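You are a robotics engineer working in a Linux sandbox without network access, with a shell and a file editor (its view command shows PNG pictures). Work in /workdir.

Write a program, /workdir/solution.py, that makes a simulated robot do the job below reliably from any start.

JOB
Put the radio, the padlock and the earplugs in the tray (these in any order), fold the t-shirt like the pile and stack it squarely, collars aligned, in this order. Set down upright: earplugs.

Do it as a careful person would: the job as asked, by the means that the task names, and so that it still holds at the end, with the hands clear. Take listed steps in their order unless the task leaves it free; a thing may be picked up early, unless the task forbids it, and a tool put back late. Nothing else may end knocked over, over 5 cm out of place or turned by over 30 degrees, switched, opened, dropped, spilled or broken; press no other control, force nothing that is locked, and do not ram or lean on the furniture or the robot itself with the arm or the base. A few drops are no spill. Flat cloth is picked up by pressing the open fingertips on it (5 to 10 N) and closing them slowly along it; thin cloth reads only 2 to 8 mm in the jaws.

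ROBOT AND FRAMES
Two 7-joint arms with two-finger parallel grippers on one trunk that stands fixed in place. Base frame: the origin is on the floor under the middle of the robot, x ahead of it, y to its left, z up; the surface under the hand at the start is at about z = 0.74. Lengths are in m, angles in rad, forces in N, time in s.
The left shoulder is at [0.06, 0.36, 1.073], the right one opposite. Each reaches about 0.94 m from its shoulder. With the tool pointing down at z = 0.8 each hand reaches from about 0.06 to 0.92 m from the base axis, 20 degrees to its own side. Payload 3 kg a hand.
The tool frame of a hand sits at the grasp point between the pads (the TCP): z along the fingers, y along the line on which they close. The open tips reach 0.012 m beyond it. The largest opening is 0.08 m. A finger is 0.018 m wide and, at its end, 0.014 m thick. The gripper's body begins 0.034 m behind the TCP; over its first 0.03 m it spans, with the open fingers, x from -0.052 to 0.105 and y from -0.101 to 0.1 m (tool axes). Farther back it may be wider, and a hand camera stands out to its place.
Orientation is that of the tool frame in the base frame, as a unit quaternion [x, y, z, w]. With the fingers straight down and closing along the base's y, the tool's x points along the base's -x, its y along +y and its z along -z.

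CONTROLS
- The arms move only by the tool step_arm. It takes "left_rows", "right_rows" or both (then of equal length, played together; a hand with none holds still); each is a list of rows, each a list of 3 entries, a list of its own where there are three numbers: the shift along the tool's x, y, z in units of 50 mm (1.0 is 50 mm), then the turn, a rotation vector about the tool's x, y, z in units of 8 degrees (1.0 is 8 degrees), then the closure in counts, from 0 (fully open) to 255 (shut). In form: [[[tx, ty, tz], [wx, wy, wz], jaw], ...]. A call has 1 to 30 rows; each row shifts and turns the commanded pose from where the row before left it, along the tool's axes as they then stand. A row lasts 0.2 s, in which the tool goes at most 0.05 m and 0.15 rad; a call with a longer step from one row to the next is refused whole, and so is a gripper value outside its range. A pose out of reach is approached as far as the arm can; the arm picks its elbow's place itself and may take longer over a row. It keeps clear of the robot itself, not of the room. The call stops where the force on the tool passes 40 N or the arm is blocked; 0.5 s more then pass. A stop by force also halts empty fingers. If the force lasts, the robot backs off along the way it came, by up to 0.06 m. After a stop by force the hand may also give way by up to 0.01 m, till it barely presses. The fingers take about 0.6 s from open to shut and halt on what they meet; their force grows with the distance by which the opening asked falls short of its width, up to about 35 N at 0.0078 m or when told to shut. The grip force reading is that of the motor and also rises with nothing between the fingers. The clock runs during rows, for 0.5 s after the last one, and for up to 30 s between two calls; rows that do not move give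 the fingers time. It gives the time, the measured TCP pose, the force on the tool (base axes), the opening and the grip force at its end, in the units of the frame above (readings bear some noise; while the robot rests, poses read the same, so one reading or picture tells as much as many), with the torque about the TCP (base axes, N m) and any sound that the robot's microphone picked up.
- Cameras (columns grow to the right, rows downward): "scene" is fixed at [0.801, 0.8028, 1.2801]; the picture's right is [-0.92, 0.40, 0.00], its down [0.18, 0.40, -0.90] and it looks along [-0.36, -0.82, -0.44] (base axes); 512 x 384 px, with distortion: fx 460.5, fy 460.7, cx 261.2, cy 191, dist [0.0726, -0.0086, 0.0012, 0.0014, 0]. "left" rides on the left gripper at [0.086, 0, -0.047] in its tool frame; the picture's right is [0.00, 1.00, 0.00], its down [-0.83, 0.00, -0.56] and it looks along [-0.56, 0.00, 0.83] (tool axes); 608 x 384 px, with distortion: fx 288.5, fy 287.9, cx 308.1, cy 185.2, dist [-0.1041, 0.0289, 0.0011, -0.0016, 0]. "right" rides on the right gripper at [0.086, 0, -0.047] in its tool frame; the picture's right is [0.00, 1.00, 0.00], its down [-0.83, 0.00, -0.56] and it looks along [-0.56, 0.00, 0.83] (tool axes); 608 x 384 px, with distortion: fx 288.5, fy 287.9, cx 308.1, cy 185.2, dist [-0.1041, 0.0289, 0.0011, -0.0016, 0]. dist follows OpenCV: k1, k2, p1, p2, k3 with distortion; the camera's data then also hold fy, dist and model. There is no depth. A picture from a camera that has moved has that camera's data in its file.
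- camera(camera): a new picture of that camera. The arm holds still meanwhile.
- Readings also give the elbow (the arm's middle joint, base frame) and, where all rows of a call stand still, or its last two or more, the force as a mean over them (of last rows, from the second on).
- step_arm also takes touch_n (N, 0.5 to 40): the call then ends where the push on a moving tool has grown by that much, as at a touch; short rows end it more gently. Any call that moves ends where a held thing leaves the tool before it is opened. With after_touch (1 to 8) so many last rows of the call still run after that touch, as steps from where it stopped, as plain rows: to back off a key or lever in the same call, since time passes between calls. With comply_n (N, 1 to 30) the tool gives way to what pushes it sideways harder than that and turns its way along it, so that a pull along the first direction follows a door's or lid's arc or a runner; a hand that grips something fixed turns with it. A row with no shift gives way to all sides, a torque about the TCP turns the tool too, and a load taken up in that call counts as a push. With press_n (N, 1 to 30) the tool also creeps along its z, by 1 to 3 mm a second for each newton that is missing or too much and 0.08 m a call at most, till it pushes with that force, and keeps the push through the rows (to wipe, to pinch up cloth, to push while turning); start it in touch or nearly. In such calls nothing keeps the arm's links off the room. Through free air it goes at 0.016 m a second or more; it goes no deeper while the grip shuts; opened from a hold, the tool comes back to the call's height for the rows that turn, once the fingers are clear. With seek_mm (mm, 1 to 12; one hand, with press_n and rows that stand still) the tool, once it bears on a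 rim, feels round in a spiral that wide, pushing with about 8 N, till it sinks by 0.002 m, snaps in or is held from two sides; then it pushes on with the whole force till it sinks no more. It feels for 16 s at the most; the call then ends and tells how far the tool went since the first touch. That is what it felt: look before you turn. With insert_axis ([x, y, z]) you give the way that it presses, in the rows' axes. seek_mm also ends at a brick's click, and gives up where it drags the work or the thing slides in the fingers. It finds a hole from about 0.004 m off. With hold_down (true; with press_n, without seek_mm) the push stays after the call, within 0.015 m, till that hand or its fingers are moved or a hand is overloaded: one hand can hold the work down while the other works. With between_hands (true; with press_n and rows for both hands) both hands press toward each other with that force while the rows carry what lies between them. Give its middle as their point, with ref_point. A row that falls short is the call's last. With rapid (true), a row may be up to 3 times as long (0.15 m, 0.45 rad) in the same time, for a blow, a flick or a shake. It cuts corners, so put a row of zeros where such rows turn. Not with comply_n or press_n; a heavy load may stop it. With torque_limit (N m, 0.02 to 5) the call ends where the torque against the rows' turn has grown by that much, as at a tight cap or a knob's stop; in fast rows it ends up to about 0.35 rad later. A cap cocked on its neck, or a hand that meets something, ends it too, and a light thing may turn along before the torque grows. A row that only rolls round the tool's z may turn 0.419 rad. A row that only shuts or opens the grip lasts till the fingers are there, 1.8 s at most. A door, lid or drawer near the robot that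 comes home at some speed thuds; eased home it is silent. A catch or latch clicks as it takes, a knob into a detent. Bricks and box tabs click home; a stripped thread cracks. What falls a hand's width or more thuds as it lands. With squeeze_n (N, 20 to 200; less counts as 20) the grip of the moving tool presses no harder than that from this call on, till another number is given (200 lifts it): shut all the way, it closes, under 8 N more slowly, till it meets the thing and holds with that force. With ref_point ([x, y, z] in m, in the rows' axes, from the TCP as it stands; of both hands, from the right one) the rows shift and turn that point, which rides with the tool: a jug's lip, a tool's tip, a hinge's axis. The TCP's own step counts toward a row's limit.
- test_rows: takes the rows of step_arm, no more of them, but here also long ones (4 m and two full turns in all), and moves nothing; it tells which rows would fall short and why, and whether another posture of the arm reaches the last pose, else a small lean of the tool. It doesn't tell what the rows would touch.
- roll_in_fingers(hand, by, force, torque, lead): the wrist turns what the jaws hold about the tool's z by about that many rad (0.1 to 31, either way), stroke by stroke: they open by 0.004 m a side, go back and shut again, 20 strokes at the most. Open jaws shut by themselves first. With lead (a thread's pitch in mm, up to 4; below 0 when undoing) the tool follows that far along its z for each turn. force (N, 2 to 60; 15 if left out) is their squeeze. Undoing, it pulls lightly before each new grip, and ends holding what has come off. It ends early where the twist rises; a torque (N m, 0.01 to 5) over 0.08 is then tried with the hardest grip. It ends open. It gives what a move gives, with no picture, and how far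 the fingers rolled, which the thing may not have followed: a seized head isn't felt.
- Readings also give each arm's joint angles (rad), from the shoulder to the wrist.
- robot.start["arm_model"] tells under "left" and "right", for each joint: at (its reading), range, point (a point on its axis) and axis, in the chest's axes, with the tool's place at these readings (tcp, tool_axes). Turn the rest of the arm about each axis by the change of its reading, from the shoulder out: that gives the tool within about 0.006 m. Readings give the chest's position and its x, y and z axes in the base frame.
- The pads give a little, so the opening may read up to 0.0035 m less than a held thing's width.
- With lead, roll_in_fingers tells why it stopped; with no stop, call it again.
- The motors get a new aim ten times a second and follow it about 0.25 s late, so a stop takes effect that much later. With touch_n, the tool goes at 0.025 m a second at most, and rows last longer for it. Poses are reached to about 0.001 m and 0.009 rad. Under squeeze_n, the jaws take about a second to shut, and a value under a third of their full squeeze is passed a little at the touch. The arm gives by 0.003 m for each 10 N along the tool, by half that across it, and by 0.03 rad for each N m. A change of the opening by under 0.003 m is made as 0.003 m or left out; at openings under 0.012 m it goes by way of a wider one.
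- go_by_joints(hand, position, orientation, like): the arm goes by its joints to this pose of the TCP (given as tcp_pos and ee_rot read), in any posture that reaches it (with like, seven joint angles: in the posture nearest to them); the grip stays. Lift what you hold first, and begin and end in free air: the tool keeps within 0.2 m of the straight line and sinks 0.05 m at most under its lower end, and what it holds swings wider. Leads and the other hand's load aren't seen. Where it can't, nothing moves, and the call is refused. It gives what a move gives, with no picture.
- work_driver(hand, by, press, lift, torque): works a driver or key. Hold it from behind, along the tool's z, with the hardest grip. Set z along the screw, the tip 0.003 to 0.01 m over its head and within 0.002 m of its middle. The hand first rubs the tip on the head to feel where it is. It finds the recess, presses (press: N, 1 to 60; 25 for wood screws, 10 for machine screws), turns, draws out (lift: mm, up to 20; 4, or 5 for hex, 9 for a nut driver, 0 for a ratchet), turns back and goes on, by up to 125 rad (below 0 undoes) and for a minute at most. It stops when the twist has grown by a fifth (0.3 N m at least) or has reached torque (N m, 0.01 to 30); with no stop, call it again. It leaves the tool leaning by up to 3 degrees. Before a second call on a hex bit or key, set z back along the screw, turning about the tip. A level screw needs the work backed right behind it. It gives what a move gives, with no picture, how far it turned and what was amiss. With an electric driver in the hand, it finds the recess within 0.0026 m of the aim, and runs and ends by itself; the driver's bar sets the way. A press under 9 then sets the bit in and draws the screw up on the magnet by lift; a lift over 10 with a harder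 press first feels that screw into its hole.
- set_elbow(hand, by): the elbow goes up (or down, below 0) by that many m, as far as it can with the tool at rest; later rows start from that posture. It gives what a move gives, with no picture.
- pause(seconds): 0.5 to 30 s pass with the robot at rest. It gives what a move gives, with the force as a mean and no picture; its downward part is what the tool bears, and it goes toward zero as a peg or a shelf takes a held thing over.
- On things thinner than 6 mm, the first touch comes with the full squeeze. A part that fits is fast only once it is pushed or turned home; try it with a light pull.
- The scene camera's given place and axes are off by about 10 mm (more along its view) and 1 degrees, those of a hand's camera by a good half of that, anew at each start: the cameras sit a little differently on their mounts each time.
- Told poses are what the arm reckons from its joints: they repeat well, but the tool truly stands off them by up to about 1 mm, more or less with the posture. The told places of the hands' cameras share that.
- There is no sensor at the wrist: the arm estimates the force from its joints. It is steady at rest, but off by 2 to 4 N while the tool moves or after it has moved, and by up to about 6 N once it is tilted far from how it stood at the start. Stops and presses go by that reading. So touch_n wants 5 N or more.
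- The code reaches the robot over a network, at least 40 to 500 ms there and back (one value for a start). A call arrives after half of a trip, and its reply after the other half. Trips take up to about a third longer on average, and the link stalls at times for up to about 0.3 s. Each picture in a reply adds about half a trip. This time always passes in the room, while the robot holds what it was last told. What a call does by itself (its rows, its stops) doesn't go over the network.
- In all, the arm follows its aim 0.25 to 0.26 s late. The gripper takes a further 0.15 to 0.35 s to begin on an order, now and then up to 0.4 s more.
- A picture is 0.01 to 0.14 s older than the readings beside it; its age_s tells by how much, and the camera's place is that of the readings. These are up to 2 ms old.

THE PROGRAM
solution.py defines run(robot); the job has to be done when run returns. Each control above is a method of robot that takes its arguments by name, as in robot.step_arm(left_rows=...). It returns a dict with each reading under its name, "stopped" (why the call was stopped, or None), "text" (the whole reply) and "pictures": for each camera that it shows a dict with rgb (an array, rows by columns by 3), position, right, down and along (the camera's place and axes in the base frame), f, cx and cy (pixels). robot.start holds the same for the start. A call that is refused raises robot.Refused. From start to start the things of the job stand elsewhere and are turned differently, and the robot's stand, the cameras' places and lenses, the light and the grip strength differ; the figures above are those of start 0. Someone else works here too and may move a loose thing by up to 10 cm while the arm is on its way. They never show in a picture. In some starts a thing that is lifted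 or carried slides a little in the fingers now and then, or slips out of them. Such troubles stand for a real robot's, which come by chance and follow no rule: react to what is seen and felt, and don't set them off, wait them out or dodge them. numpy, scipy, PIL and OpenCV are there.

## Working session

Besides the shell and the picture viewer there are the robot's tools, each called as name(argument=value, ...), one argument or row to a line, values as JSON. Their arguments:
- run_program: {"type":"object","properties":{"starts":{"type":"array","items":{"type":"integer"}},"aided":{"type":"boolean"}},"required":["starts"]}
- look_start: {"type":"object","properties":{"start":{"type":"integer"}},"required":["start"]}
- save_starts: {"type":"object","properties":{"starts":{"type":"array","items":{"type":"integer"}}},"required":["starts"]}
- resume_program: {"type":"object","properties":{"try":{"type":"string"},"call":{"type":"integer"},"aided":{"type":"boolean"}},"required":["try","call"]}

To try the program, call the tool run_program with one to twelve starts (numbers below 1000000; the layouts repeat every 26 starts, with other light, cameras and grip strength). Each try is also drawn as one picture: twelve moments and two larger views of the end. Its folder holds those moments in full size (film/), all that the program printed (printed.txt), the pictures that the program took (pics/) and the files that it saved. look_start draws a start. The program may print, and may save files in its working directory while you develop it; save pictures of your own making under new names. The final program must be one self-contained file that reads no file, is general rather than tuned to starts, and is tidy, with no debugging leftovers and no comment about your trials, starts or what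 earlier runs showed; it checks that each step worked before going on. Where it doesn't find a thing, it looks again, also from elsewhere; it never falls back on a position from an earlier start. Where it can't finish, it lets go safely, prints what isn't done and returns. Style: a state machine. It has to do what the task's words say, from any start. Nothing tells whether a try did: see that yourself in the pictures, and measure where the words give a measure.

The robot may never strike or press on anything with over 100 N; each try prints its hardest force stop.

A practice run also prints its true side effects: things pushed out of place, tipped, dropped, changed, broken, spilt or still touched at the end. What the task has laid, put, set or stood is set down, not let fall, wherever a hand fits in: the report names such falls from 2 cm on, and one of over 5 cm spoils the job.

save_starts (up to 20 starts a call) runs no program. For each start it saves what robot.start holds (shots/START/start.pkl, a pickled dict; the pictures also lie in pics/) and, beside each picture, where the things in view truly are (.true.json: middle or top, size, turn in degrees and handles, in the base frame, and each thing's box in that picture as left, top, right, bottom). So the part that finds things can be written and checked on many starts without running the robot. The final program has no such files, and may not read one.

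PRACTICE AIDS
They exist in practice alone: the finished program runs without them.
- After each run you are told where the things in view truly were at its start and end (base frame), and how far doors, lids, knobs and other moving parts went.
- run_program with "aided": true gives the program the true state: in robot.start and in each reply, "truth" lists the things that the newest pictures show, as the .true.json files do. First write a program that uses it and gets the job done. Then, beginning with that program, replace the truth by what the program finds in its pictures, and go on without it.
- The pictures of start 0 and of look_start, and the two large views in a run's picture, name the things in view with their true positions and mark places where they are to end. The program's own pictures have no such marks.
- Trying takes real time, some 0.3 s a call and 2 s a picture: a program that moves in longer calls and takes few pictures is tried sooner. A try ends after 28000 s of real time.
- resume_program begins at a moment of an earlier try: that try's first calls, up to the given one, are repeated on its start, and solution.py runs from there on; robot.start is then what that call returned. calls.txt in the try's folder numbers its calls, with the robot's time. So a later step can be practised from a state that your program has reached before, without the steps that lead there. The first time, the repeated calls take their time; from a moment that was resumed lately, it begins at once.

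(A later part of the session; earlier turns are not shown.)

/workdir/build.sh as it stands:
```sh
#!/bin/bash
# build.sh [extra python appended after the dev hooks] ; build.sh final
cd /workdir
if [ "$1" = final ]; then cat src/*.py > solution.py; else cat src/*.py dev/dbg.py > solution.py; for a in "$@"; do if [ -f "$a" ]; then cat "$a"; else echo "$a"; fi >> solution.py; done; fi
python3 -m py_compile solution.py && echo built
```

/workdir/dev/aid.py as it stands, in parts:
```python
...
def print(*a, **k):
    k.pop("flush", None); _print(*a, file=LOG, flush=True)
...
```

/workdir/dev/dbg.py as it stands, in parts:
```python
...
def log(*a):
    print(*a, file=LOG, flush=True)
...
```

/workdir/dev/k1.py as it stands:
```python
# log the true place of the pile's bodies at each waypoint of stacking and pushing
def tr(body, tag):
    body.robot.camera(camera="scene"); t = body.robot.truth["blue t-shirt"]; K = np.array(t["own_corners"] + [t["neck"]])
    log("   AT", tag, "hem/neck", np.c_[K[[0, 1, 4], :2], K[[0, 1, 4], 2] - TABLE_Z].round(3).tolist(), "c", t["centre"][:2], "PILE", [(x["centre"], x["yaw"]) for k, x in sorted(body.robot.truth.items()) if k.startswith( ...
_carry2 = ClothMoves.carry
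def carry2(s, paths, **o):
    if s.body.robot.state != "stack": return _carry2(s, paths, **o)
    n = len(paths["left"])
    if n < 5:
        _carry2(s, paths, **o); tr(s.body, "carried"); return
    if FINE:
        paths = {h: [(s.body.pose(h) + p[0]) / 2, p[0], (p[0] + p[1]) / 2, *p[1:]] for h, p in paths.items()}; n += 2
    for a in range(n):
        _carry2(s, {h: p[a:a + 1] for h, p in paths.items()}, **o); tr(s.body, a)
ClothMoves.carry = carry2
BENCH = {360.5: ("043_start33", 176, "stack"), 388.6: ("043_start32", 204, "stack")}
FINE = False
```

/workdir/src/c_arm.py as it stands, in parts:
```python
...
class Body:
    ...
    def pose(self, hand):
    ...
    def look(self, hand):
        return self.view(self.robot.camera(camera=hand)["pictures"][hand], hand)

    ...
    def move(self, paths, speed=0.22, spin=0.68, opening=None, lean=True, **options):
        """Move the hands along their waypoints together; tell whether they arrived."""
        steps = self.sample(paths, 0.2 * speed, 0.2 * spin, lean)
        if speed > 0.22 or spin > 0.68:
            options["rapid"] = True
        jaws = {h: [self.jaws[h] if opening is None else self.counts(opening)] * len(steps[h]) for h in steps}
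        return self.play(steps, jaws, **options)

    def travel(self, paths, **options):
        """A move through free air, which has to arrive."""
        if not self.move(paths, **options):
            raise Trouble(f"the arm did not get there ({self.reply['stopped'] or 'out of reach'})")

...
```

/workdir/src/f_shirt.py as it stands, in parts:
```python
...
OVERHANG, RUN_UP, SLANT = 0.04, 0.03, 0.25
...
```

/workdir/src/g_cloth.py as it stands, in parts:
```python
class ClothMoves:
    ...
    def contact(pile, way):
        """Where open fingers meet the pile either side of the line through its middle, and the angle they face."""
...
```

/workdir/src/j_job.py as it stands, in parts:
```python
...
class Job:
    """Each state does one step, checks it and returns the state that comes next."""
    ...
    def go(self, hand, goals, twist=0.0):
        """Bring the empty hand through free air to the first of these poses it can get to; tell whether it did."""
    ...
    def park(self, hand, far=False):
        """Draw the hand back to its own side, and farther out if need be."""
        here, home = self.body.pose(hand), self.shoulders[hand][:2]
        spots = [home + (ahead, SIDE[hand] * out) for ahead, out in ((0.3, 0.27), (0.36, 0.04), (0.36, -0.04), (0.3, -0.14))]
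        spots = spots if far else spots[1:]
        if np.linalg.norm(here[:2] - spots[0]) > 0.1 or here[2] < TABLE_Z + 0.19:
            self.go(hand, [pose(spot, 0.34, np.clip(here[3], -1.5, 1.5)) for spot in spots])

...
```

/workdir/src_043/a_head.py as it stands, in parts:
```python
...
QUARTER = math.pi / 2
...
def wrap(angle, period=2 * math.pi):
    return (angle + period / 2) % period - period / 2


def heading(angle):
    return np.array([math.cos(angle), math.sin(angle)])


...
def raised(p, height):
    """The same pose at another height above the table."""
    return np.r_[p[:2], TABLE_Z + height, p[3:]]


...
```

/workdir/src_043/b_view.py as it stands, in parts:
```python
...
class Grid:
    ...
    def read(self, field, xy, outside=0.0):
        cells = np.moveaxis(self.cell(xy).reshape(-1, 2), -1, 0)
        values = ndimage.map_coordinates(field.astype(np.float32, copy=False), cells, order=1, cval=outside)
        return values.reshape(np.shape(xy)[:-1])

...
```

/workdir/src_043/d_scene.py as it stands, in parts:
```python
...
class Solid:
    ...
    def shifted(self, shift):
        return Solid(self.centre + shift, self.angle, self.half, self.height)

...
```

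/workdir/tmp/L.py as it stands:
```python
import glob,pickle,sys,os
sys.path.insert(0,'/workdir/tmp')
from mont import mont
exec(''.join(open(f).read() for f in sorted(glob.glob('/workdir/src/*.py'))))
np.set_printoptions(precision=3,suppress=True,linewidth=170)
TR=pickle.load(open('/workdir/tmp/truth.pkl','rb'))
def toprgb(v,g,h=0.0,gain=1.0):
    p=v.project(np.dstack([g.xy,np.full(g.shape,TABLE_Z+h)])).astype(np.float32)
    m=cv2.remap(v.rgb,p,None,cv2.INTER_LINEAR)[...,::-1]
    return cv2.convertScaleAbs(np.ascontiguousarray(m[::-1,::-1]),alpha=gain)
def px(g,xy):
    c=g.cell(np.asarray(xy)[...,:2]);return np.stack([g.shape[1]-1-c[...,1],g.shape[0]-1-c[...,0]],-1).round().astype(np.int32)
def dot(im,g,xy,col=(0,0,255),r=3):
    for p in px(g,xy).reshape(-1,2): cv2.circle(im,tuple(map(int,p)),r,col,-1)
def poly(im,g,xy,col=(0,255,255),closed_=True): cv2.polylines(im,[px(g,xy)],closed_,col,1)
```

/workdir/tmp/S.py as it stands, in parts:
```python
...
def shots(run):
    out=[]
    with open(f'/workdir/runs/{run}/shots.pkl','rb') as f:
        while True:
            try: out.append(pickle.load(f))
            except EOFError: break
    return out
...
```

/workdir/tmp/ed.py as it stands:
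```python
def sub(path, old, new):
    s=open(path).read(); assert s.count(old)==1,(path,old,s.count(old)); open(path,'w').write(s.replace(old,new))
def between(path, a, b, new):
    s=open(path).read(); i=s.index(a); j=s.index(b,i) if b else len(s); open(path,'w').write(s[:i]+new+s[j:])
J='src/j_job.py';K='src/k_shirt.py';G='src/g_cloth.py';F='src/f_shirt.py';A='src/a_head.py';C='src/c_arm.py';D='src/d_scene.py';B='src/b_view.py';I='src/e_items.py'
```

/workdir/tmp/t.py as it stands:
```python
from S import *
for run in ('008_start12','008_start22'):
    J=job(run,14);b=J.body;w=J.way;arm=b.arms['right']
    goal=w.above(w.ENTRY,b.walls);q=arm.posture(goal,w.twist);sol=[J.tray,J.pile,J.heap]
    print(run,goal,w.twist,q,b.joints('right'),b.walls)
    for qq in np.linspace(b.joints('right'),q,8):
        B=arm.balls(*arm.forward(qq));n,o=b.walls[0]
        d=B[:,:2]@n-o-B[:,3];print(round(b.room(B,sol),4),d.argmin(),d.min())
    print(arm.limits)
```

```bash
cd /workdir && sed -n 80,140p dev/x9.py; for r in runs/01[7-9]* runs/02* runs/03[0-7]*; do echo $r $(grep -h "^STATE" $r/log.txt | awk '{print $2}' | uniq | tr '\n' ' ' | cut -c1-100) $(grep -h "^{'" $r/log.txt | head -1 | cut -c1-220); done; sed -n 25,66p dev/x5.py
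```

```text
    def over(box, *stations):
        return {h: [pose(box.point(local[h][0] - a, local[h][1] + SIDE[h] * P["spread"]), z, box.angle + SIDE[h] * (P["dir"] - QUARTER), P["pitch"]) for a, z in stations] for h in HANDS}
    top = PILE_HEIGHT
    s.cloth.carry(over(packet, *[(0.6 * free * (1 - math.cos(t)), 0.017 + (free + 0.07) * math.sin(t)) for t in (0.3, 0.7, 1.1, 1.57)]), speed=0.17)
    s.cloth.carry(over(pile, (free + P["slack"], free + 0.087)), speed=0.15); scene(s); T(s, "hang")
    s.cloth.carry(over(pile, (free + P["slack"], top + free + 0.005), (0.7 * free, top + 0.85 * free)), speed=0.12); scene(s)
    s.cloth.carry(over(pile, (0.3 * free, top + 0.55 * free), (0.05 * free, top + 0.3 * free), (-P["over"], top + 0.035)), speed=0.12); scene(s)
    s.cloth.release(HANDS, 0.04)
    b.travel({h: [raised(b.pose(h), 0.2)] for h in HANDS}, speed=0.15)
    b.robot.state = "check_stack"
    s.park("right")
    s.overlook(pile.centre, 0.38, ["left"]); scene(s); T(s, "end"); log(b.robot.truth.get("blue t-shirt"))
    return "finish"
Job.xcol = xcol
XP = dict(dir=0.0, inset=0.03, back=0.065, open=0.04, pitch=0.2, spread=0.003, slack=0.0, over=0.005, scoop=0)
def xdeep(s):
    packet = s.packet; goal = Solid(packet.centre + (0.15, 0.02), s.pile.angle, packet.half, packet.height)
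    twist = wrap(goal.angle - packet.angle); yaw = s.table.yaw - 1.0
    s.cloth.slide("left", [pose(packet.centre, 0, yaw), pose(goal.centre, 0, yaw + twist)])
    s.see_packet(goal.centre); log(s.packet.centre, s.packet.angle, s.packet.half)
    return "xtrail"
Job.xdeep = xdeep
def xtrail(s):
    P = params(); b = s.body; packet, pile = s.packet, s.pile
    grips = {}
    for h in HANDS:
        side = SIDE[h]; out = -packet.along
        lat = side * (packet.half[1] - P["inset"])
        back = s.shirt.reach(packet.centre, -packet.along, -lat + np.array([-0.006, 0, 0.006])).mean()
        grips[h] = pose(packet.point(-back, lat) - P["deep"] * out, 0.017, packet.angle - side * QUARTER, P["pitch"]), out
    b.travel({"right": [raised(grips["right"][0] - np.r_[0.1 * s.table.left, 0, 0, 0, 0], 0.25)], "left": [raised(grips["left"][0], 0.25)]}, speed=0.35, spin=1.6)
    s.cloth.pinch(grips, P["open"], press=8)
    local = {h: packet.local(g[:2]) for h, (g, _) in grips.items()}; log(local)
    def over(box, *stations):
        return {h: [pose(box.point(local[h][0] + a, local[h][1] + SIDE[h] * P["spread"]), z, box.angle - SIDE[h] * QUARTER, P["pitch"]) for a, z in stations] for h in HANDS}
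    top = PILE_HEIGHT; H = P["lift"]; fwd = P["fwd"]
    ahead = pile.local(packet.centre)[0]
    s.cloth.carry(over(packet, (0.15 * fwd, 0.45 * H), (0.5 * fwd, 0.8 * H), (fwd, H)), speed=0.15)
    s.cloth.carry(over(pile, (ahead + fwd, H)), speed=0.15); scene(s); T(s, "hang")
    s.cloth.carry(over(pile, (0.13, H + 0.01)), speed=0.12); scene(s)
    s.cloth.carry(over(pile, (0.05, top + P["late"]), (0.008, top + 0.06), (-P["over"], top + 0.03)), speed=0.12); scene(s)
    s.cloth.release(HANDS, 0.04)
    b.travel({h: [raised(b.pose(h), 0.2)] for h in HANDS}, speed=0.15)
    b.robot.state = "check_stack"
    s.park("right")
    s.overlook(pile.centre, 0.38, ["left"]); scene(s); T(s, "end"); log(b.robot.truth.get("blue t-shirt"))
    return "finish"
Job.xtrail = xtrail
XP = dict(inset=0.035, deep=0.025, open=0.035, pitch=0.2, spread=0.003, over=0.02, lift=0.15, fwd=0.07, late=0.11)
def xslide(s):
    b = s.body; pile = s.pile; c = pile.centre
    for press, a, shift, tw in ((4, 0.0, (0.05, 0.05), 0.0), (12, 0.0, (0.05, 0.0), 0.0), (12, -0.07, (-0.06, 0.0), 0.0), (25, -0.07, (-0.04, 0.04), 0.0)):
        p = c + a * pile.along; yaw = -0.2
        b.travel({"left": [pose(p, 0.16, yaw), pose(p, 0.09, yaw)]}, speed=0.35, spin=1.6, opening=0.08)
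        b.move({"left": [pose(p, 0.056, yaw)]}, speed=0.15)
        here = b.pose("left")
        steps = [here] * 4 + b.sample({"left": [pose(p + shift, here[2] - TABLE_Z, yaw + tw)]}, 0.02, 0.14)["left"]
        b.play({"left": steps}, {"left": [0] * len(steps)}, press_n=press)
        b.travel({"left": [raised(b.pose("left"), 0.2)]})
        b.look("left"); T(s, f"slid {press} {shift}")
        c = np.array(b.robot.truth["folded blue t-shirt"]["centre"][:2])
runs/017_start1 xfold
runs/018_start1 xfold read_shirt fold_half read_shirt fold_half read_shirt line_up stack check_stack read_shirt
runs/019_start1 xfold {'dir': 0.6, 'lat': None, 'deep': 0.032, 'open': 0.028, 'pitch': 0.2, 'land': 0.085, 'over': 0.0, 'h': 0.045, 'lift': 0.75, 'tilt': [0.3, 0.6, 0.9, 1.05, 1.05, 1.05, 1.0, 0.9], 'speed': 0.17, 'legs': [(0, 3), (3, 5), (5,
runs/020_start1 xfold {'dir': 0.3, 'lat': 0.072, 'deep': 0.031, 'open': 0.026, 'pitch': 0.2, 'land': 0.078, 'over': 0.0, 'h': 0.035, 'lift': 0.75, 'tilt': [0, 0, 0, 0, 0, 0, 0, 0], 'speed': 0.17, 'legs': [(0, 3), (3, 5), (5, 8)]} /workdir/run
runs/021_start1 xfold xdip {'dir': 0.6, 'lat': None, 'deep': 0.032, 'open': 0.028, 'pitch': 0.2, 'land': 0.085, 'over': 0.015, 'h': 0.035, 'lift': 0.75, 'tilt': [0, 0, 0, 0, 0, 0, 0, 0], 'speed': 0.17, 'legs': [(0, 8)]} /workdir/runs/021_start1
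runs/022_start1 xback xfold {'dir': 0.0, 'lat': 0.054, 'deep': 0.034, 'open': 0.026, 'pitch': 0.25, 'land': None, 'over': 0.005, 'h': 0.035, 'lift': 0.75, 'tilt': [0, 0, 0, 0, 0, 0, 0, 0], 'speed': 0.17, 'legs': [(0, 3), (3, 5), (5, 8)]} /workdir/r
runs/023_start1 xback xfold xin {'dir': 0.0, 'lat': 0.054, 'deep': 0.034, 'open': 0.03, 'pitch': 0.25, 'land': None, 'over': 0.005, 'h': 0.035, 'lift': 0.75, 'tilt': [0, 0, 0, 0, 0, 0, 0, 0], 'speed': 0.17, 'legs': [(0, 3), (3, 5), (5, 8)]} /workdir/ru
runs/024_start1 xfold xin {'roll': 0.0, 'dir': 0.6, 'lat': None, 'deep': 0.028, 'open': 0.03, 'pitch': 0.2, 'land': 0.095, 'over': 0.005, 'h': 0.035, 'lift': 0.75, 'tilt': [0, 0, 0, 0, 0, 0, 0, 0], 'speed': 0.17, 'legs': [(0, 3), (3, 5), (5, 8)]}
runs/025_start1 xfold xin {'roll': 0.06, 'dir': 0.3, 'lat': 0.074, 'deep': 0.025, 'open': 0.028, 'pitch': 0.25, 'land': None, 'over': 0.005, 'h': 0.035, 'lift': 0.75, 'tilt': [0, 0, 0, 0, 0, 0, 0, 0], 'speed': 0.17, 'legs': [(0, 3), (3, 5), (5, 8
runs/026_start1 xfold xin {'roll': 0.03, 'dir': 0.0, 'lat': 0.043, 'deep': 0.026, 'open': 0.028, 'pitch': 0.36, 'land': None, 'over': 0.005, 'h': 0.035, 'lift': 0.75, 'tilt': [0, 0, 0, 0, 0, 0, 0, 0], 'speed': 0.17, 'legs': [(0, 3), (3, 5), (5, 8
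runs/027_start1 read_shirt pull_back read_shirt fold_half line_up stack check_stack
runs/028_start1 xhang {'lead': (-1, 0), 'deep': 0.033, 'open': 0.04, 'over': 0.025, 'slack': 0.03, 'tilt': 0.4}
runs/029_start1 xhang {'lead': (-1, 1), 'deep': 0.033, 'open': 0.04, 'over': 0.025, 'slack': 0.03, 'tilt': 0.4}
runs/030_start1 xhang {'lead': (-1, 0), 'deep': 0.033, 'open': 0.04, 'over': 0.025, 'slack': 0.03, 'tilt': 0.4}
runs/031_start1 xprep xtwo xhome {'dir': 0.0, 'inset': 0.035, 'deep': 0.025, 'open': 0.035, 'pitch': 0.2, 'spread': 0.003, 'slack': 0.02, 'over': 0.01}
runs/032_start1 xcol {'dir': 0.0, 'inset': 0.03, 'back': 0.065, 'open': 0.04, 'pitch': 0.2, 'spread': 0.003, 'slack': 0.0, 'over': 0.005, 'scoop': 0}
runs/033_start1 xcol {'dir': 0.9, 'inset': 0.025, 'back': 0.06, 'open': 0.04, 'pitch': 0.3, 'spread': 0.003, 'slack': 0.0, 'over': 0.005, 'scoop': 1}
runs/034_start1 xdeep xtrail {'inset': 0.035, 'deep': 0.025, 'open': 0.035, 'pitch': 0.2, 'spread': 0.003, 'over': 0.02, 'lift': 0.15, 'fwd': 0.07, 'late': 0.11}
runs/035_start1 xslide
runs/036_start1 xslide
runs/037_start1 line_up slide_packet line_up push_pile line_up stack check_stack return_pile
    return "stack"
def slide(s, h, start, path, force=4, opening=0.08):
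    b = s.body
    b.travel({h: [raised(start, 0.13), raised(start, 0.06)]}, speed=0.35, spin=1.6, opening=opening)
    b.move({h: [raised(start, 0.022)]}, speed=0.15)
    here = b.pose(h)
    steps = b.sample({h: [raised(p, here[2] - TABLE_Z) for p in path]}, 0.025, 0.14)[h]
    b.play({h: [here] * 3 + steps}, {h: [b.jaws[h]] * (3 + len(steps))}, press_n=force)
    b.move({h: [raised(b.pose(h), 0.13)]})
def stack(s):
    b = s.body; u, v, Y = s.table.inward, s.table.left, s.table.yaw
    sh = s.overview("half")
    log("truth", b.robot.truth["blue t-shirt"])
    b.travel({"right": [pose(s.table.place(0.08, -0.17), 0.36, Y + 0.9, 0.0)]}, speed=0.4, spin=1.5)
    sh, box = s.packet([b.look("right")], sh.centre)
    p = s.pile
    turn_ = wrap(p.angle - box.angle + math.pi) - math.pi
    if turn_ > 0: turn_ -= 2 * math.pi
    y0 = 0.6
    s.slide("left", pose(box.centre, 0, y0), [pose(box.centre, 0, y0 + turn_)])
    b.travel({"left": [pose(box.centre + (0, 0.05), 0.3, -1.5, -0.2)]}, speed=0.4, spin=1.5)
    sh, box = s.packet([b.look("left"), b.look("right")], box.centre); T(s, "turned")
    goal = Solid(p.point(-0.2, -0.225), p.angle, box.half, 0)
    s.slide("left", pose(box.point(0, 0.04), 0, box.angle - QUARTER), [pose(goal.point(0, 0.04), 0, goal.angle - QUARTER)])
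    b.travel({"left": [pose(goal.centre + (0.03, 0.08), 0.3, -1.5, -0.2)]}, speed=0.4, spin=1.5)
    sh, box = s.packet([b.look("left")], goal.centre); T(s, "slid")
    d = heading(box.angle + 0.78)
    C = sh.outline[np.argmax(sh.outline @ d)]
    y = s.near_yaw("left", C, angle_of(d) + QUARTER, math.pi, Y - 0.8)
    S = C - 0.035 * d
    s.pinch({"left": (pose(S, 0.017, y), d)}, 0.04, press=8)
    G = p.point(*box.local(S))
    b.travel({"right": [pose(s.table.place(0.15, -0.05), 0.36, Y + 1.1, 0.1)]}, speed=0.4, spin=1.5)
    for i, (f, h) in enumerate(((0.05, 0.07), (0.4, 0.085), (0.7, 0.08), (1.0, 0.072))):
        s.carry({"left": [pose(S + f * (G - S), h, y)]}, speed=0.1)
        if i: watch(s, f)
    s.release(["left"], 0.04)
    h = b.pose("left")
    b.move({"left": [raised(h, 0.2)]}, speed=0.12)
    s.overlook(p.centre, 0.33, ["left"]); T(s, "end"); log(b.robot.truth.get("blue t-shirt"))
    return "finish"
for f in (half, stack, slide, packet): setattr(Job, f.__name__, f)
```

```bash
cd /workdir && export PYTHONPATH=$PYTHONPATH:tmp; python3 - <<'EOF'
from S import *
for r in ('028','029','030','031','034','037'):
    S=shots(r+'_start1'); print(r,[(i,x['state'],x['hand']) for i,x in enumerate(S)])
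EOF
cat tmp/W.py
```

```text
028 [(0, 'xhang', 'left')]
029 [(0, 'xhang', 'left'), (1, 'xhang', 'scene'), (2, 'xhang', 'scene'), (3, 'xhang', 'scene'), (4, 'check_stack', 'left'), (5, 'check_stack', 'scene')]
030 [(0, 'xhang', 'left'), (1, 'xhang', 'scene'), (2, 'xhang', 'scene'), (3, 'xhang', 'scene'), (4, 'check_stack', 'left'), (5, 'check_stack', 'scene')]
031 [(0, 'xprep', 'left'), (1, 'xprep', 'left'), (2, 'xprep', 'left'), (3, 'xtwo', 'scene'), (4, 'xtwo', 'scene'), (5, 'xtwo', 'scene'), (6, 'check_stack', 'left'), (7, 'check_stack', 'scene'), (8, 'check_stack', 'left')]
034 [(0, 'xdeep', 'left'), (1, 'xtrail', 'scene'), (2, 'xtrail', 'scene'), (3, 'xtrail', 'scene'), (4, 'check_stack', 'left'), (5, 'check_stack', 'scene')]
037 [(0, 'line_up', 'left'), (1, 'line_up', 'left'), (2, 'line_up', 'left'), (3, 'line_up', 'left'), (4, 'line_up', 'left'), (5, 'line_up', 'left'), (6, 'check_stack', 'left'), (7, 'return_pile', 'left'), (8, 'return_pile', 'left')]
from S import *
# W.py cols run:idx ... : measured top views of the packet, 1 cm ticks
ims=[]
for a in sys.argv[2:]:
    r,i=a.split(':'); x=shots(r)[int(i)]; t=x['truth']['blue t-shirt']; c=np.array(t['centre'][:2]); h=t['centre'][2]-TABLE_Z+0.004
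    g=Grid.around(c,0.16-1e-6,0.32/480); im=toprgb(view(x),g,h)
    im=cv2.convertScaleAbs(im,alpha=170/max(40,np.median(im[160:-160,160:-160,0])))
    dot(im,g,np.array(t['own_corners']+[t['neck']]),(0,0,255),2); dot(im,g,np.array(t['corners']),(255,0,255),2)
    p=x['truth'].get('folded blue t-shirt')
    if p: poly(im,g,rectangle(np.array(p['centre'][:2]),math.radians(p['yaw']+90),(0.122,0.1075)))
    for k in range(0,480,15): cv2.line(im,(k,479),(k,470 if k%75 else 460),(0,0,0)); cv2.line(im,(0,k),(9 if k%75 else 19,k),(0,0,0))
    cv2.putText(im,a,(23,12),0,0.45,(0,0,0),1); ims.append(im[:480,:480])
cols=int(sys.argv[1])
while len(ims)%cols: ims.append(np.zeros_like(ims[0]))
cv2.imwrite('tmp/a.png',np.vstack([np.hstack(ims[i:i+cols]) for i in range(0,len(ims),cols)]))
```

```bash
cd /workdir && export PYTHONPATH=$PYTHONPATH:tmp; python3 tmp/S.py tmp/b.png 3 0.8 030_start1:1,2,3 031_start1:3,4,5; python3 tmp/W.py 3 029_start1:0 029_start1:4 030_start1:4 031_start1:2 031_start1:6 034_start1:4
```

```text
(no output)
```

View /workdir/tmp/a.png

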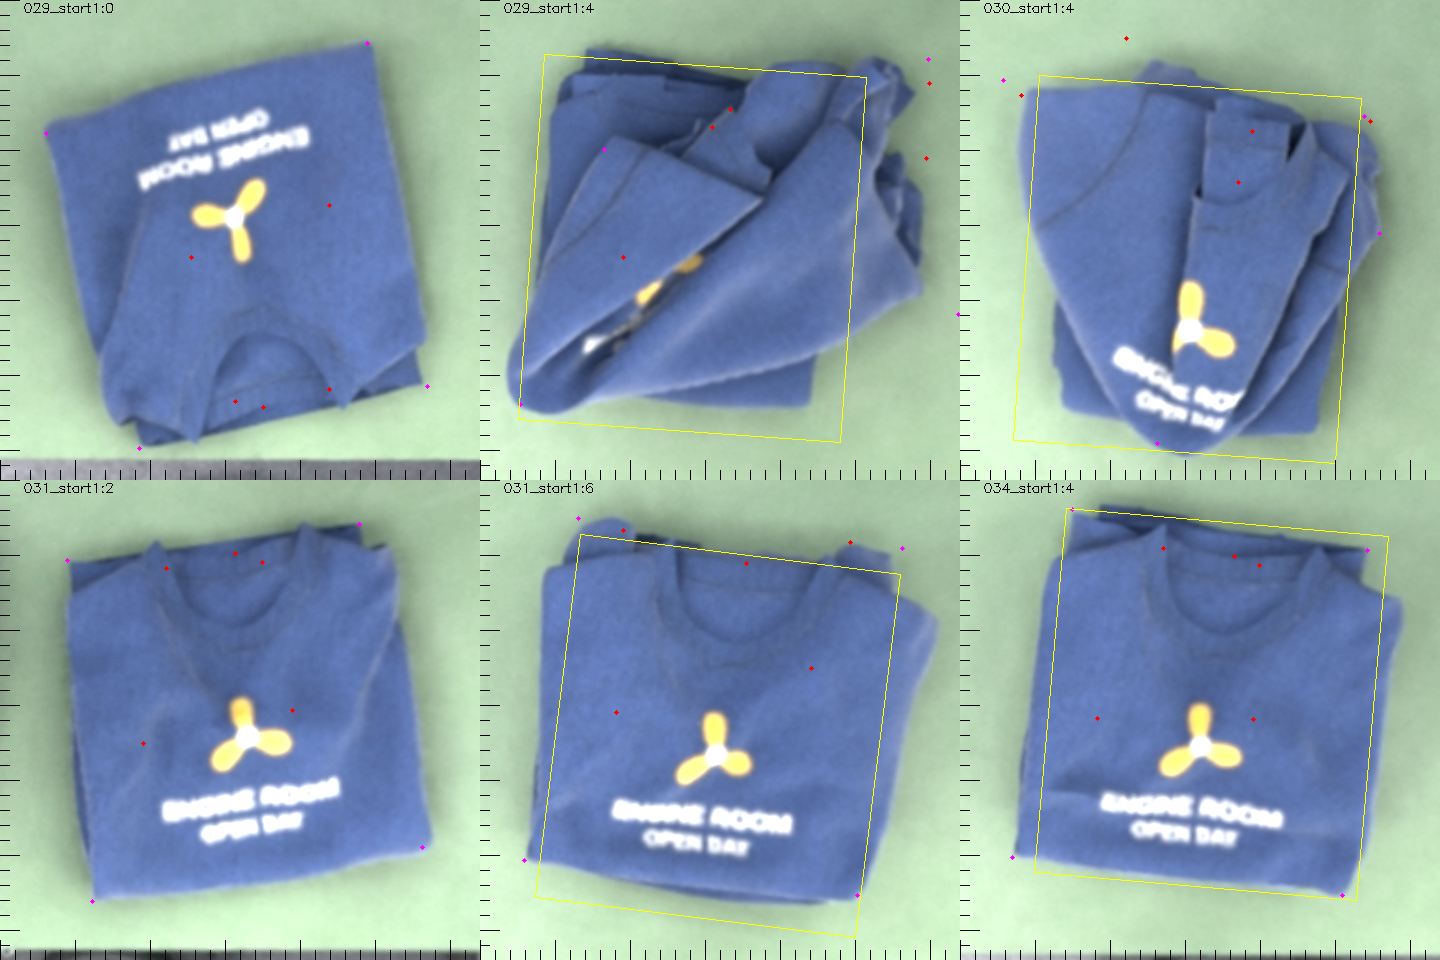

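View /workdir/tmp/b.png

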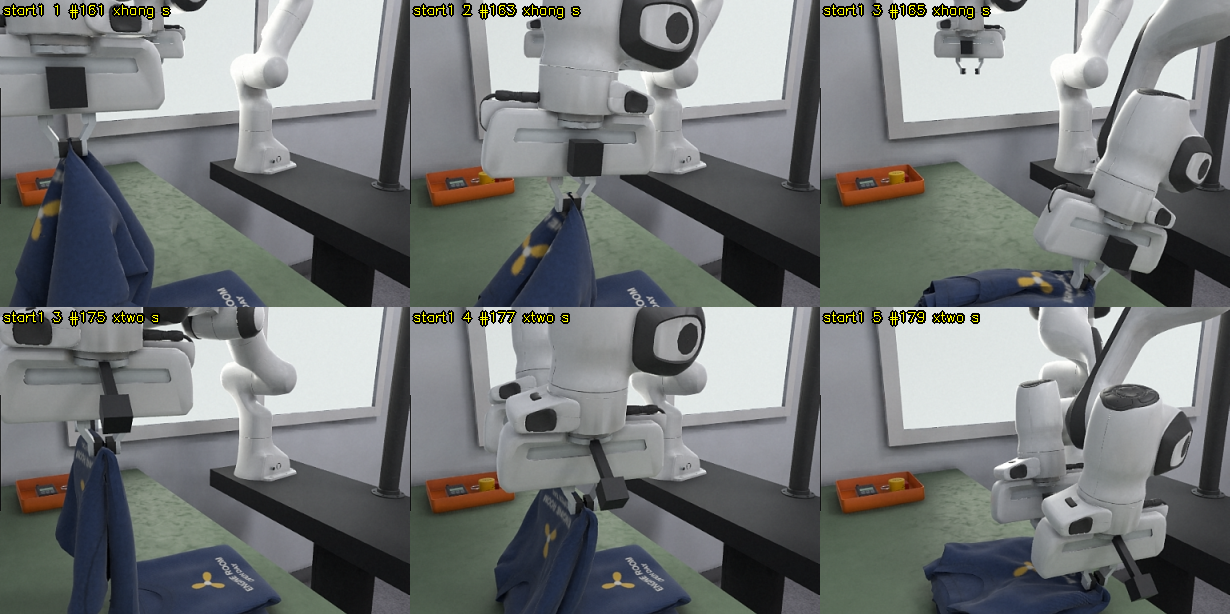

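```bash
cd /workdir && export PYTHONPATH=$PYTHONPATH:tmp && cat > tmp/e1.py <<'EOF'
from ed import *
between(F,"LIFTING = ","TURNOVER = ","""LIFTING = ((0.01, 0, 0.068), (0.035, 0, 0.12), (0.07, 0, 0.17), (0.1, 0, 0.285))
LAYING = ((0.17, 0, 0.285), (0.16, 0, 0.25), (0.13, 0, 0.22), (0.09, 0, 0.19), (0.04, 0, 0.15), (0.0, 0, 0.1), (-0.02, 0, 0.072))
""")
EOF
python3 tmp/e1.py; cat > dev/k2.py <<'EOF'
def probe(s):
    body = s.body
    def PT(tag):
        body.robot.camera(camera="scene"); log("   P", tag, [(x["centre"], x["yaw"], x["tilt"]) for k, x in sorted(body.robot.truth.items()) if k.startswith("folded")])
    def push(h, lean, speed, stepwise, length=0.05, look=False):
        forward = wrap(s.pile.angle, QUARTER); way = heading(forward + QUARTER)
        touch, facing = s.cloth.contact(s.pile, way)
        start = pose(touch - 0.014 * heading(facing) - RUN_UP * way, h, wrap(facing) - math.pi, -lean)
        log("PUSH", h, lean, speed, stepwise)
        s.go("left", [raised(start, 0.17)])
        body.travel({"left": [raised(start, 0.09)]}, speed=0.35, opening=0.08); body.move({"left": [start]}, speed=0.1)
        d = np.r_[way, 0, 0, 0, 0]
        for x in (np.arange(0.024, RUN_UP + length, 0.012) if stepwise else [RUN_UP + length]):
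            if not body.move({"left": [start + x * d]}, speed=speed):
                log(body.reply["stopped"]); log(body.reply["text"][-700:])
                break
        PT("end")
        if look:
            tip = body.pose("left")[:2]
            if s.go("right", [pose(tip + (0.22, -0.1), 0.13, 2.6, 0.35), pose(tip + (-0.17, -0.06), 0.14, 0.3, 0.3)]): body.look("right")
            body.look("left"); s.park("right")
        here = body.pose("left")
        body.travel({"left": [here - 0.02 * d, raised(here - 0.02 * d, 0.17)]})
        s.pile = s.pile.shifted(max(0, (here - start)[:2] @ way - RUN_UP) * way)
    for a in TRIALS: push(*a)
    return "finish"
Job.return_pile = probe
TRIALS = [(0.021, 0.6, 0.07, True, 0.05, True), (0.021, 0.6, 0.07, False, 0.05, True), (0.018, 0.6, 0.07, False, 0.05), (0.021, 0.6, 0.03, False, 0.05)]
EOF
./build.sh dev/t.py dev/k1.py dev/k2.py
```

```text
built
```

resume_program(
  try="043_start33",
  call=176,
  aided=true,
)

```text
start 33: the program ran to its end; ended at 440 s after 57 calls; force stops 2, the hardest at 40 N; side effects: shirt pile was pushed out of place; picture: runs/048_start33/film.png
truly, at the start (base frame, m): radio middle [0.529, 0.037, 0.755], turned 14.0 degrees; shirt tray top [0.69, -0.35, 0.744], turned -90.0 degrees; padlock middle [0.51, -0.205, 0.75], turned -68.0 degrees; earplugs middle [0.557, 0.245, 0.762], turned 102.0 degrees; blue t-shirt middle [0.701, 0.033, 0.77], its own corners (two of the hem, then the upper outer ends) [[0.62, 0.04, 0.742], [0.694, 0.003, 0.744], [0.703, -0.053, 0.741], [0.631, 0.112, 0.741]], the middle of its top edge [0.802, 0.026, 0.749], 18% lying open; tray middle [0.69, -0.35, 0.76], turned -90.0 degrees; folded blue t-shirt middle [0.657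, 0.434, 0.771], turned -75.0 degrees; folded blue t-shirt middle [0.667, 0.447, 0.75], turned -78.0 degrees
truly, at the end (base frame, m): radio middle [0.725, -0.361, 0.759], turned -1.0 degrees; shirt tray top [0.69, -0.35, 0.744], turned -90.0 degrees; padlock middle [0.643, -0.385, 0.754], turned -90.0 degrees; earplugs middle [0.645, -0.335, 0.766], turned 146.0 degrees; blue t-shirt middle [0.477, 0.447, 0.796], its own corners (two of the hem, then the upper outer ends) [[0.593, 0.499, 0.789], [0.558, 0.435, 0.804], [0.512, 0.399, 0.793], [0.468, 0.537, 0.797]], the middle of its top edge [0.59, 0.464, 0.79], 28% lying open; folded blue t-shirt middle [0.488, 0.439, 0.771], turned -82.0 degrees; folded blue t-shirt middle [0.497, 0.438, 0.75], turned -83.0 degrees; tray middle [0.69, -0.35, 0.76], turned -90.0 degrees
Done.
```

```bash
cd /workdir && export PYTHONPATH=$PYTHONPATH:tmp; cut -c1-330 runs/048_start33/log.txt | grep -v "^left_\|^right_\|^chest"; python3 tmp/S.py tmp/b.png 2 1.2 048_start33:1..5; python3 tmp/W.py 2 047_start33:0 048_start33:0
```

```text
STATE stack after #176 cpu 0.7
  #177 [363.4|4] step n=4 {'rapid': True} l:[0.589 0.112 0.99 ] g80.1 F[-2.  0.  0.] r:[ 0.594 -0.126  0.99 ] g80.1 F[ 1.  1. -0.] 
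  #178 [365.5|5] step n=3 {'rapid': True} l:[0.564 0.071 0.8  ] g46.9 F[-3.  0. -1.] r:[ 0.568 -0.082  0.8  ] g46.9 F[ 1.  0. -1.] 
  #179 [366.7|11] step n=2  l:[0.566 0.071 0.763] g46.9 F[-2. -0.  3.] r:[ 0.57  -0.084  0.764] g46.9 F[1. 2. 4.] 
  #180 [369.7|38] step n=11 {'press_n': 8} l:[0.59  0.071 0.761] g8.0 F[-2.  0.  7.] r:[ 0.594 -0.083  0.763] g8.4 F[-2.  1.  7.] 
  #181 [372.8|63] step n=11  l:[0.69  0.077 1.019] g8.0 F[-1.  0. -1.] r:[ 0.693 -0.086  1.02 ] g7.7 F[-0.  2. -0.] 
   AT carried hem/neck [[0.683, 0.033, 0.04], [0.685, -0.025, 0.076], [0.717, -0.003, 0.06]] c [0.696, -0.005] PILE [([0.495, 0.287, 0.771], -81.0), ([0.504, 0.297, 0.75], -84.0)]
  #183 [376.9|91] step n=14  l:[0.573 0.38  1.026] g8.0 F[-0. -0. -2.] r:[0.594 0.219 1.025] g7.7 F[-0.  2.  1.] 
   AT carried hem/neck [[0.594, 0.339, 0.049], [0.587, 0.28, 0.08], [0.613, 0.306, 0.067]] c [0.593, 0.3] PILE [([0.495, 0.287, 0.771], -81.0), ([0.504, 0.297, 0.75], -84.0)]
  #185 [378.6|103] step n=2  l:[0.564 0.377 0.99 ] g8.0 F[ 0. -1. -1.] r:[0.584 0.216 0.99 ] g7.7 F[1. 2. 0.] 
   AT 0 hem/neck [[0.599, 0.342, 0.043], [0.591, 0.276, 0.055], [0.617, 0.304, 0.035]] c [0.581, 0.297] PILE [([0.495, 0.287, 0.771], -81.0), ([0.504, 0.297, 0.75], -84.0)]
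  #187 [381.1|120] step n=3  l:[0.533 0.373 0.96 ] g8.0 F[-1. -1.  0.] r:[0.554 0.213 0.96 ] g7.7 F[1. 1. 1.] 
   AT 1 hem/neck [[0.598, 0.342, 0.043], [0.592, 0.277, 0.055], [0.624, 0.305, 0.023]] c [0.561, 0.295] PILE [([0.495, 0.287, 0.771], -81.0), ([0.504, 0.297, 0.75], -84.0)]
  #189 [382.9|133] step n=3  l:[0.493 0.369 0.93 ] g8.0 F[-1. -0. -1.] r:[0.515 0.208 0.93 ] g7.7 F[2. 2. 2.] 
   AT 2 hem/neck [[0.598, 0.342, 0.043], [0.586, 0.274, 0.06], [0.624, 0.305, 0.017]] c [0.538, 0.292] PILE [([0.495, 0.287, 0.771], -81.0), ([0.504, 0.297, 0.75], -84.0)]
  #191 [384.9|148] step n=4  l:[0.444 0.364 0.89 ] g7.7 F[-0. -1. -1.] r:[0.464 0.203 0.89 ] g7.7 F[2. 2. 2.] 
   AT 3 hem/neck [[0.603, 0.339, 0.048], [0.579, 0.273, 0.062], [0.626, 0.306, 0.029]] c [0.515, 0.289] PILE [([0.495, 0.287, 0.771], -81.0), ([0.504, 0.297, 0.75], -84.0)]
  #193 [386.9|166] step n=4  l:[0.404 0.358 0.839] g7.7 F[-1. -1. -1.] r:[0.424 0.198 0.84 ] g7.7 F[2. 3. 2.] 
   AT 4 hem/neck [[0.601, 0.338, 0.05], [0.568, 0.273, 0.065], [0.612, 0.305, 0.044]] c [0.496, 0.286] PILE [([0.495, 0.287, 0.771], -81.0), ([0.504, 0.297, 0.75], -84.0)]
  #195 [388.6|185] step n=2  l:[0.384 0.356 0.813] g7.7 F[-1. -1. -0.] r:[0.404 0.195 0.812] g7.7 F[2. 2. 4.] 
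   AT 5 hem/neck [[0.6, 0.338, 0.05], [0.563, 0.273, 0.065], [0.597, 0.302, 0.053]] c [0.484, 0.285] PILE [([0.495, 0.287, 0.771], -81.0), ([0.504, 0.297, 0.75], -84.0)]
  #197 [390.4|202] step n=3  l:[0.385 0.356 0.816] g39.9 F[-1. -1. -1.] r:[0.404 0.195 0.816] g39.9 F[2. 2. 0.] 
  #198 [392.2|210] step n=5  l:[0.385 0.357 0.94 ] g39.9 F[-0.  0. -1.] r:[0.404 0.195 0.94 ] g39.9 F[0. 2. 0.] 
STATE check_stack after #198 cpu 1.1
  #199 [394.9|212] go_b n= {'hand': 'right'} l:[0.384 0.357 0.94 ] g39.9 F[-1. -1. -1.] r:[ 0.42 -0.32  1.08] g39.9 F[2. 1. 0.] 
  #200 [397.1|214] go_b n= {'hand': 'left'} l:[0.493 0.31  1.12 ] g39.9 F[-0.  1. -1.] r:[ 0.42 -0.32  1.08] g39.9 F[1. 2. 1.] 
  #201 look left shot 0
   SHIRT -> return_pile [[0.6, 0.338, 0.049], [0.566, 0.274, 0.064], [0.521, 0.237, 0.053], [0.475, 0.374, 0.059], [0.598, 0.303, 0.05]] open 0.28 top 0.82 c [0.485, 0.285] PILE [([0.495, 0.287], -81.0), ([0.504, 0.297], -84.0)]
   area 0.0476 sheet (array([ 0.582, -0.005]), array([0.477, 0.352]), 0.011) packet (array([ 0.672, -0.004]), array([0.23 , 0.208]), np.float64(0.019)) pile (array([0.483, 0.284]), array([0.235, 0.219]), np.float64(0.067)) goal (array([0.495, 0.288]), array([0.233, 0.2  ]), np.float64(0.118)) True
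STATE return_pile after #201 cpu 1.5
PUSH 0.021 0.6 0.07 True
  #202 [400.5|219] go_b n= {'hand': 'left'} l:[0.494 0.132 0.91 ] g39.9 F[-1.  1. -0.] r:[ 0.42 -0.32  1.08] g39.9 F[-0.  1.  1.] 
  #203 [402.2|220] step n=2 {'rapid': True} l:[0.493 0.13  0.83 ] g79.8 F[-1.  2.  1.] 
  #204 [403.7|222] step n=4  l:[0.493 0.131 0.76 ] g79.8 F[-0. -0.  2.] 
  #205 [404.9|223] step n=2  l:[0.491 0.155 0.761] g79.8 F[-1.  1.  1.] 
  #206 [405.9|224] step n=1  l:[0.491 0.167 0.761] g79.8 F[-1.  1.  0.] 
  #207 [406.8|229] step n=1  l:[0.49  0.179 0.761] g79.8 F[-1. -1.  1.] 
  #208 [407.8|236] step n=1  l:[0.489 0.19  0.762] g79.8 F[-1.  0.  2.] 
  #209 [408.8|242] step n=1  l:[0.489 0.201 0.762] g79.8 F[-1. -3.  6.] 
   P end [([0.494, 0.318, 0.771], -82.0, 0), ([0.503, 0.321, 0.75], -84.0, 0)]
  #212 look left shot 1
  #213 [412.4|253] step n=5  l:[0.492 0.183 0.907] g79.8 F[-1. -1.  0.] 
PUSH 0.021 0.6 0.07 False
  #214 [413.4|254] step n=1  l:[0.49  0.171 0.91 ] g79.8 F[-0.  1.  0.] 
  #215 [414.5|255] step n=2 {'rapid': True} l:[0.491 0.172 0.83 ] g79.8 F[-1.  1.  1.] 
  #216 [416.1|256] step n=4  l:[0.491 0.171 0.761] g79.8 F[-0.  1.  0.] 
  #217 [418.2|271] step n=6  l:[0.485 0.243 0.764] g79.8 F[-0.  1.  0.] stopped in row 6 (left hand): the force on the tool passed its limit a
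stopped in row 6 (left hand): the force on the tool passed its limit at 40 N (the readings are from after the stop); the commanded pose is now the measured one
54, 1.314]
left joints allow a turn about the tool's z of: [3.316, -3.665]
stops so far: 1, the hardest at 40 N
stopped in row 6 (left hand): the force on the tool passed its limit at 40 N (the readings are from after the stop); the commanded pose is now the measured one
   P end [([0.492, 0.362, 0.771], -82.0, 0), ([0.501, 0.362, 0.75], -84.0, 0)]
  #220 look left shot 2
  #221 [421.1|280] step n=5  l:[0.487 0.223 0.91 ] g79.8 F[ 0.  0. -0.] 
PUSH 0.018 0.6 0.07 False
  #222 [422.9|281] step n=1  l:[0.488 0.213 0.911] g79.8 F[-1.  1. -1.] 
  #223 [424.2|283] step n=2 {'rapid': True} l:[0.488 0.214 0.829] g79.8 F[-1.  1. -1.] 
  #224 [425.9|284] step n=4  l:[0.488 0.213 0.758] g79.8 F[-1.  0.  0.] 
  #225 [427.8|302] step n=6  l:[0.485 0.272 0.761] g79.8 F[-0.  0.  1.] stopped in row 6 (left hand): the force on the tool passed its limit a
stopped in row 6 (left hand): the force on the tool passed its limit at 40 N (the readings are from after the stop); the commanded pose is now the measured one
.257, 0.2671, 1.316]
left joints allow a turn about the tool's z of: [3.316, -3.84]
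stops so far: 2, the hardest at 40 N
stopped in row 6 (left hand): the force on the tool passed its limit at 40 N (the readings are from after the stop); the commanded pose is now the measured one
   P end [([0.491, 0.392, 0.771], -82.0, 0), ([0.5, 0.392, 0.75], -84.0, 0)]
  #227 [430.8|306] step n=5  l:[0.486 0.251 0.91 ] g79.8 F[-2.  0.  1.] 
PUSH 0.021 0.6 0.03 False
  #228 [431.7|307] step n=1  l:[0.486 0.242 0.91 ] g79.8 F[-2.  1.  0.] 
  #229 [432.9|308] step n=2 {'rapid': True} l:[0.486 0.241 0.831] g79.8 F[-1. -0. -0.] 
  #230 [434.5|310] step n=4  l:[0.485 0.242 0.76 ] g79.8 F[-0.  1. -0.] 
  #231 [438.0|329] step n=14  l:[0.48  0.32  0.765] g79.4 F[ 0. -5.  7.] 
   P end [([0.488, 0.439, 0.771], -82.0, 0), ([0.497, 0.438, 0.75], -83.0, 0)]
  #233 [440.2|334] step n=5  l:[0.481 0.302 0.906] g79.8 F[-1.  1. -1.] 
   SHIRT -> finish [[0.593, 0.499, 0.049], [0.558, 0.435, 0.064], [0.512, 0.399, 0.053], [0.468, 0.537, 0.057], [0.59, 0.464, 0.05]] open 0.28 top 0.82 c [0.477, 0.447] PILE [([0.488, 0.439], -82.0), ([0.497, 0.438], -83.0)]
   area 0.0476 sheet (array([ 0.582, -0.005]), array([0.477, 0.352]), 0.011) packet (array([ 0.672, -0.004]), array([0.23 , 0.208]), np.float64(0.019)) pile (array([0.472, 0.444]), array([0.235, 0.219]), np.float64(0.067)) goal (array([0.495, 0.288]), array([0.233, 0.2  ]), np.float64(0.118)) True
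```

View /workdir/tmp/a.png

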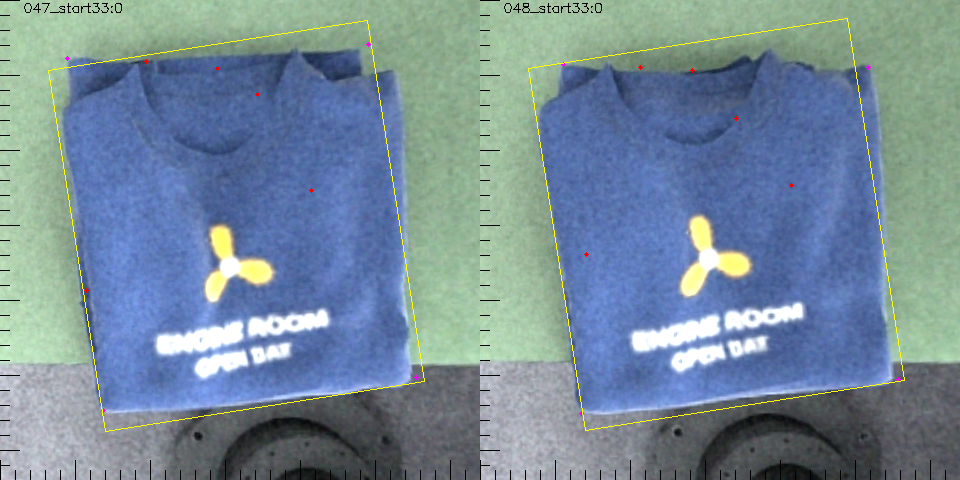

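View /workdir/tmp/b.png

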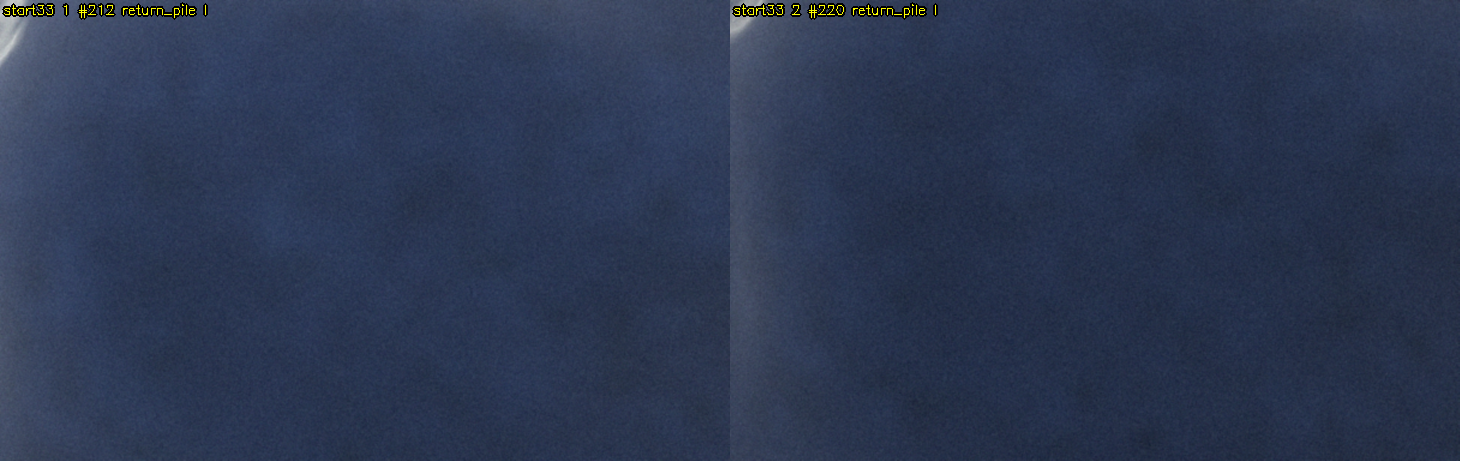

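```bash
cd /workdir && python3 - <<'EOF'
s=open('dev/k2.py').read()
s=s.replace("""[pose(tip + (0.22, -0.1), 0.13, 2.6, 0.35), pose(tip + (-0.17, -0.06), 0.14, 0.3, 0.3)]): body.look("right")""","""[pose(tip + (dx, dy), hh, yw, pt) for dx, dy, hh, yw, pt in ((-0.17, -0.04, 0.1, 0.15, 0.6), (-0.17, -0.08, 0.12, 0.3, 0.5), (-0.16, -0.12, 0.14, 0.5, 0.4), (-0.14, -0.2, 0.16, 0.8, 0.4))]): body.look("right")""").replace('body.look("left"); s.park("right")','s.park("right")')
s=s.replace("    for a in TRIALS: push(*a)\n    return \"finish\"","    for a in TRIALS: push(*a)\n    return \"finish\"")
s+="""
TRIALS = [(0.021, 0.6, 0.07, False, 0.05, True), (0.021, 0.6, 0.03, False, 0.04), (0.021, 0.3, 0.07, False, 0.04), (0.018, 0.0, 0.07, False, 0.04)]
BENCH = {360.5: ("043_start33", 176, "return_pile")}
"""
open('dev/k2.py','w').write(s)
EOF
./build.sh dev/t.py dev/k1.py dev/k2.py
```

```text
built
```

resume_program(
  try="043_start33",
  call=176,
  aided=true,
)

```text
start 33: the program ran to its end; ended at 408 s after 28 calls; force stops 0; side effects: shirt pile was pushed out of place; picture: runs/049_start33/film.png
truly, at the start (base frame, m): radio middle [0.529, 0.037, 0.755], turned 14.0 degrees; shirt tray top [0.69, -0.35, 0.744], turned -90.0 degrees; padlock middle [0.51, -0.205, 0.75], turned -68.0 degrees; earplugs middle [0.557, 0.245, 0.762], turned 102.0 degrees; blue t-shirt middle [0.701, 0.033, 0.77], its own corners (two of the hem, then the upper outer ends) [[0.62, 0.04, 0.742], [0.694, 0.003, 0.744], [0.703, -0.053, 0.741], [0.631, 0.112, 0.741]], the middle of its top edge [0.802, 0.026, 0.749], 18% lying open; tray middle [0.69, -0.35, 0.76], turned -90.0 degrees; folded blue t-shirt middle [0.657, 0.434, 0.771], turned -75.0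 degrees; folded blue t-shirt middle [0.667, 0.447, 0.75], turned -78.0 degrees
truly, at the end (base frame, m): radio middle [0.725, -0.361, 0.759], turned -1.0 degrees; shirt tray top [0.69, -0.35, 0.744], turned -90.0 degrees; padlock middle [0.643, -0.385, 0.754], turned -90.0 degrees; earplugs middle [0.645, -0.335, 0.766], turned 146.0 degrees; blue t-shirt middle [0.664, -0.004, 0.753], its own corners (two of the hem, then the upper outer ends) [[0.769, 0.023, 0.751], [0.744, -0.015, 0.748], [0.684, -0.051, 0.753], [0.629, 0.098, 0.759]], the middle of its top edge [0.784, 0.003, 0.748], 27% lying open; folded blue t-shirt middle [0.475, 0.456, 0.771], turned -79.0 degrees; folded blue t-shirt middle [0.484, 0.458, 0.75], turned -80.0 degrees; tray middle [0.69, -0.35, 0.76], turned -90.0 degrees
Not done: the t-shirt not folded and stacked
```

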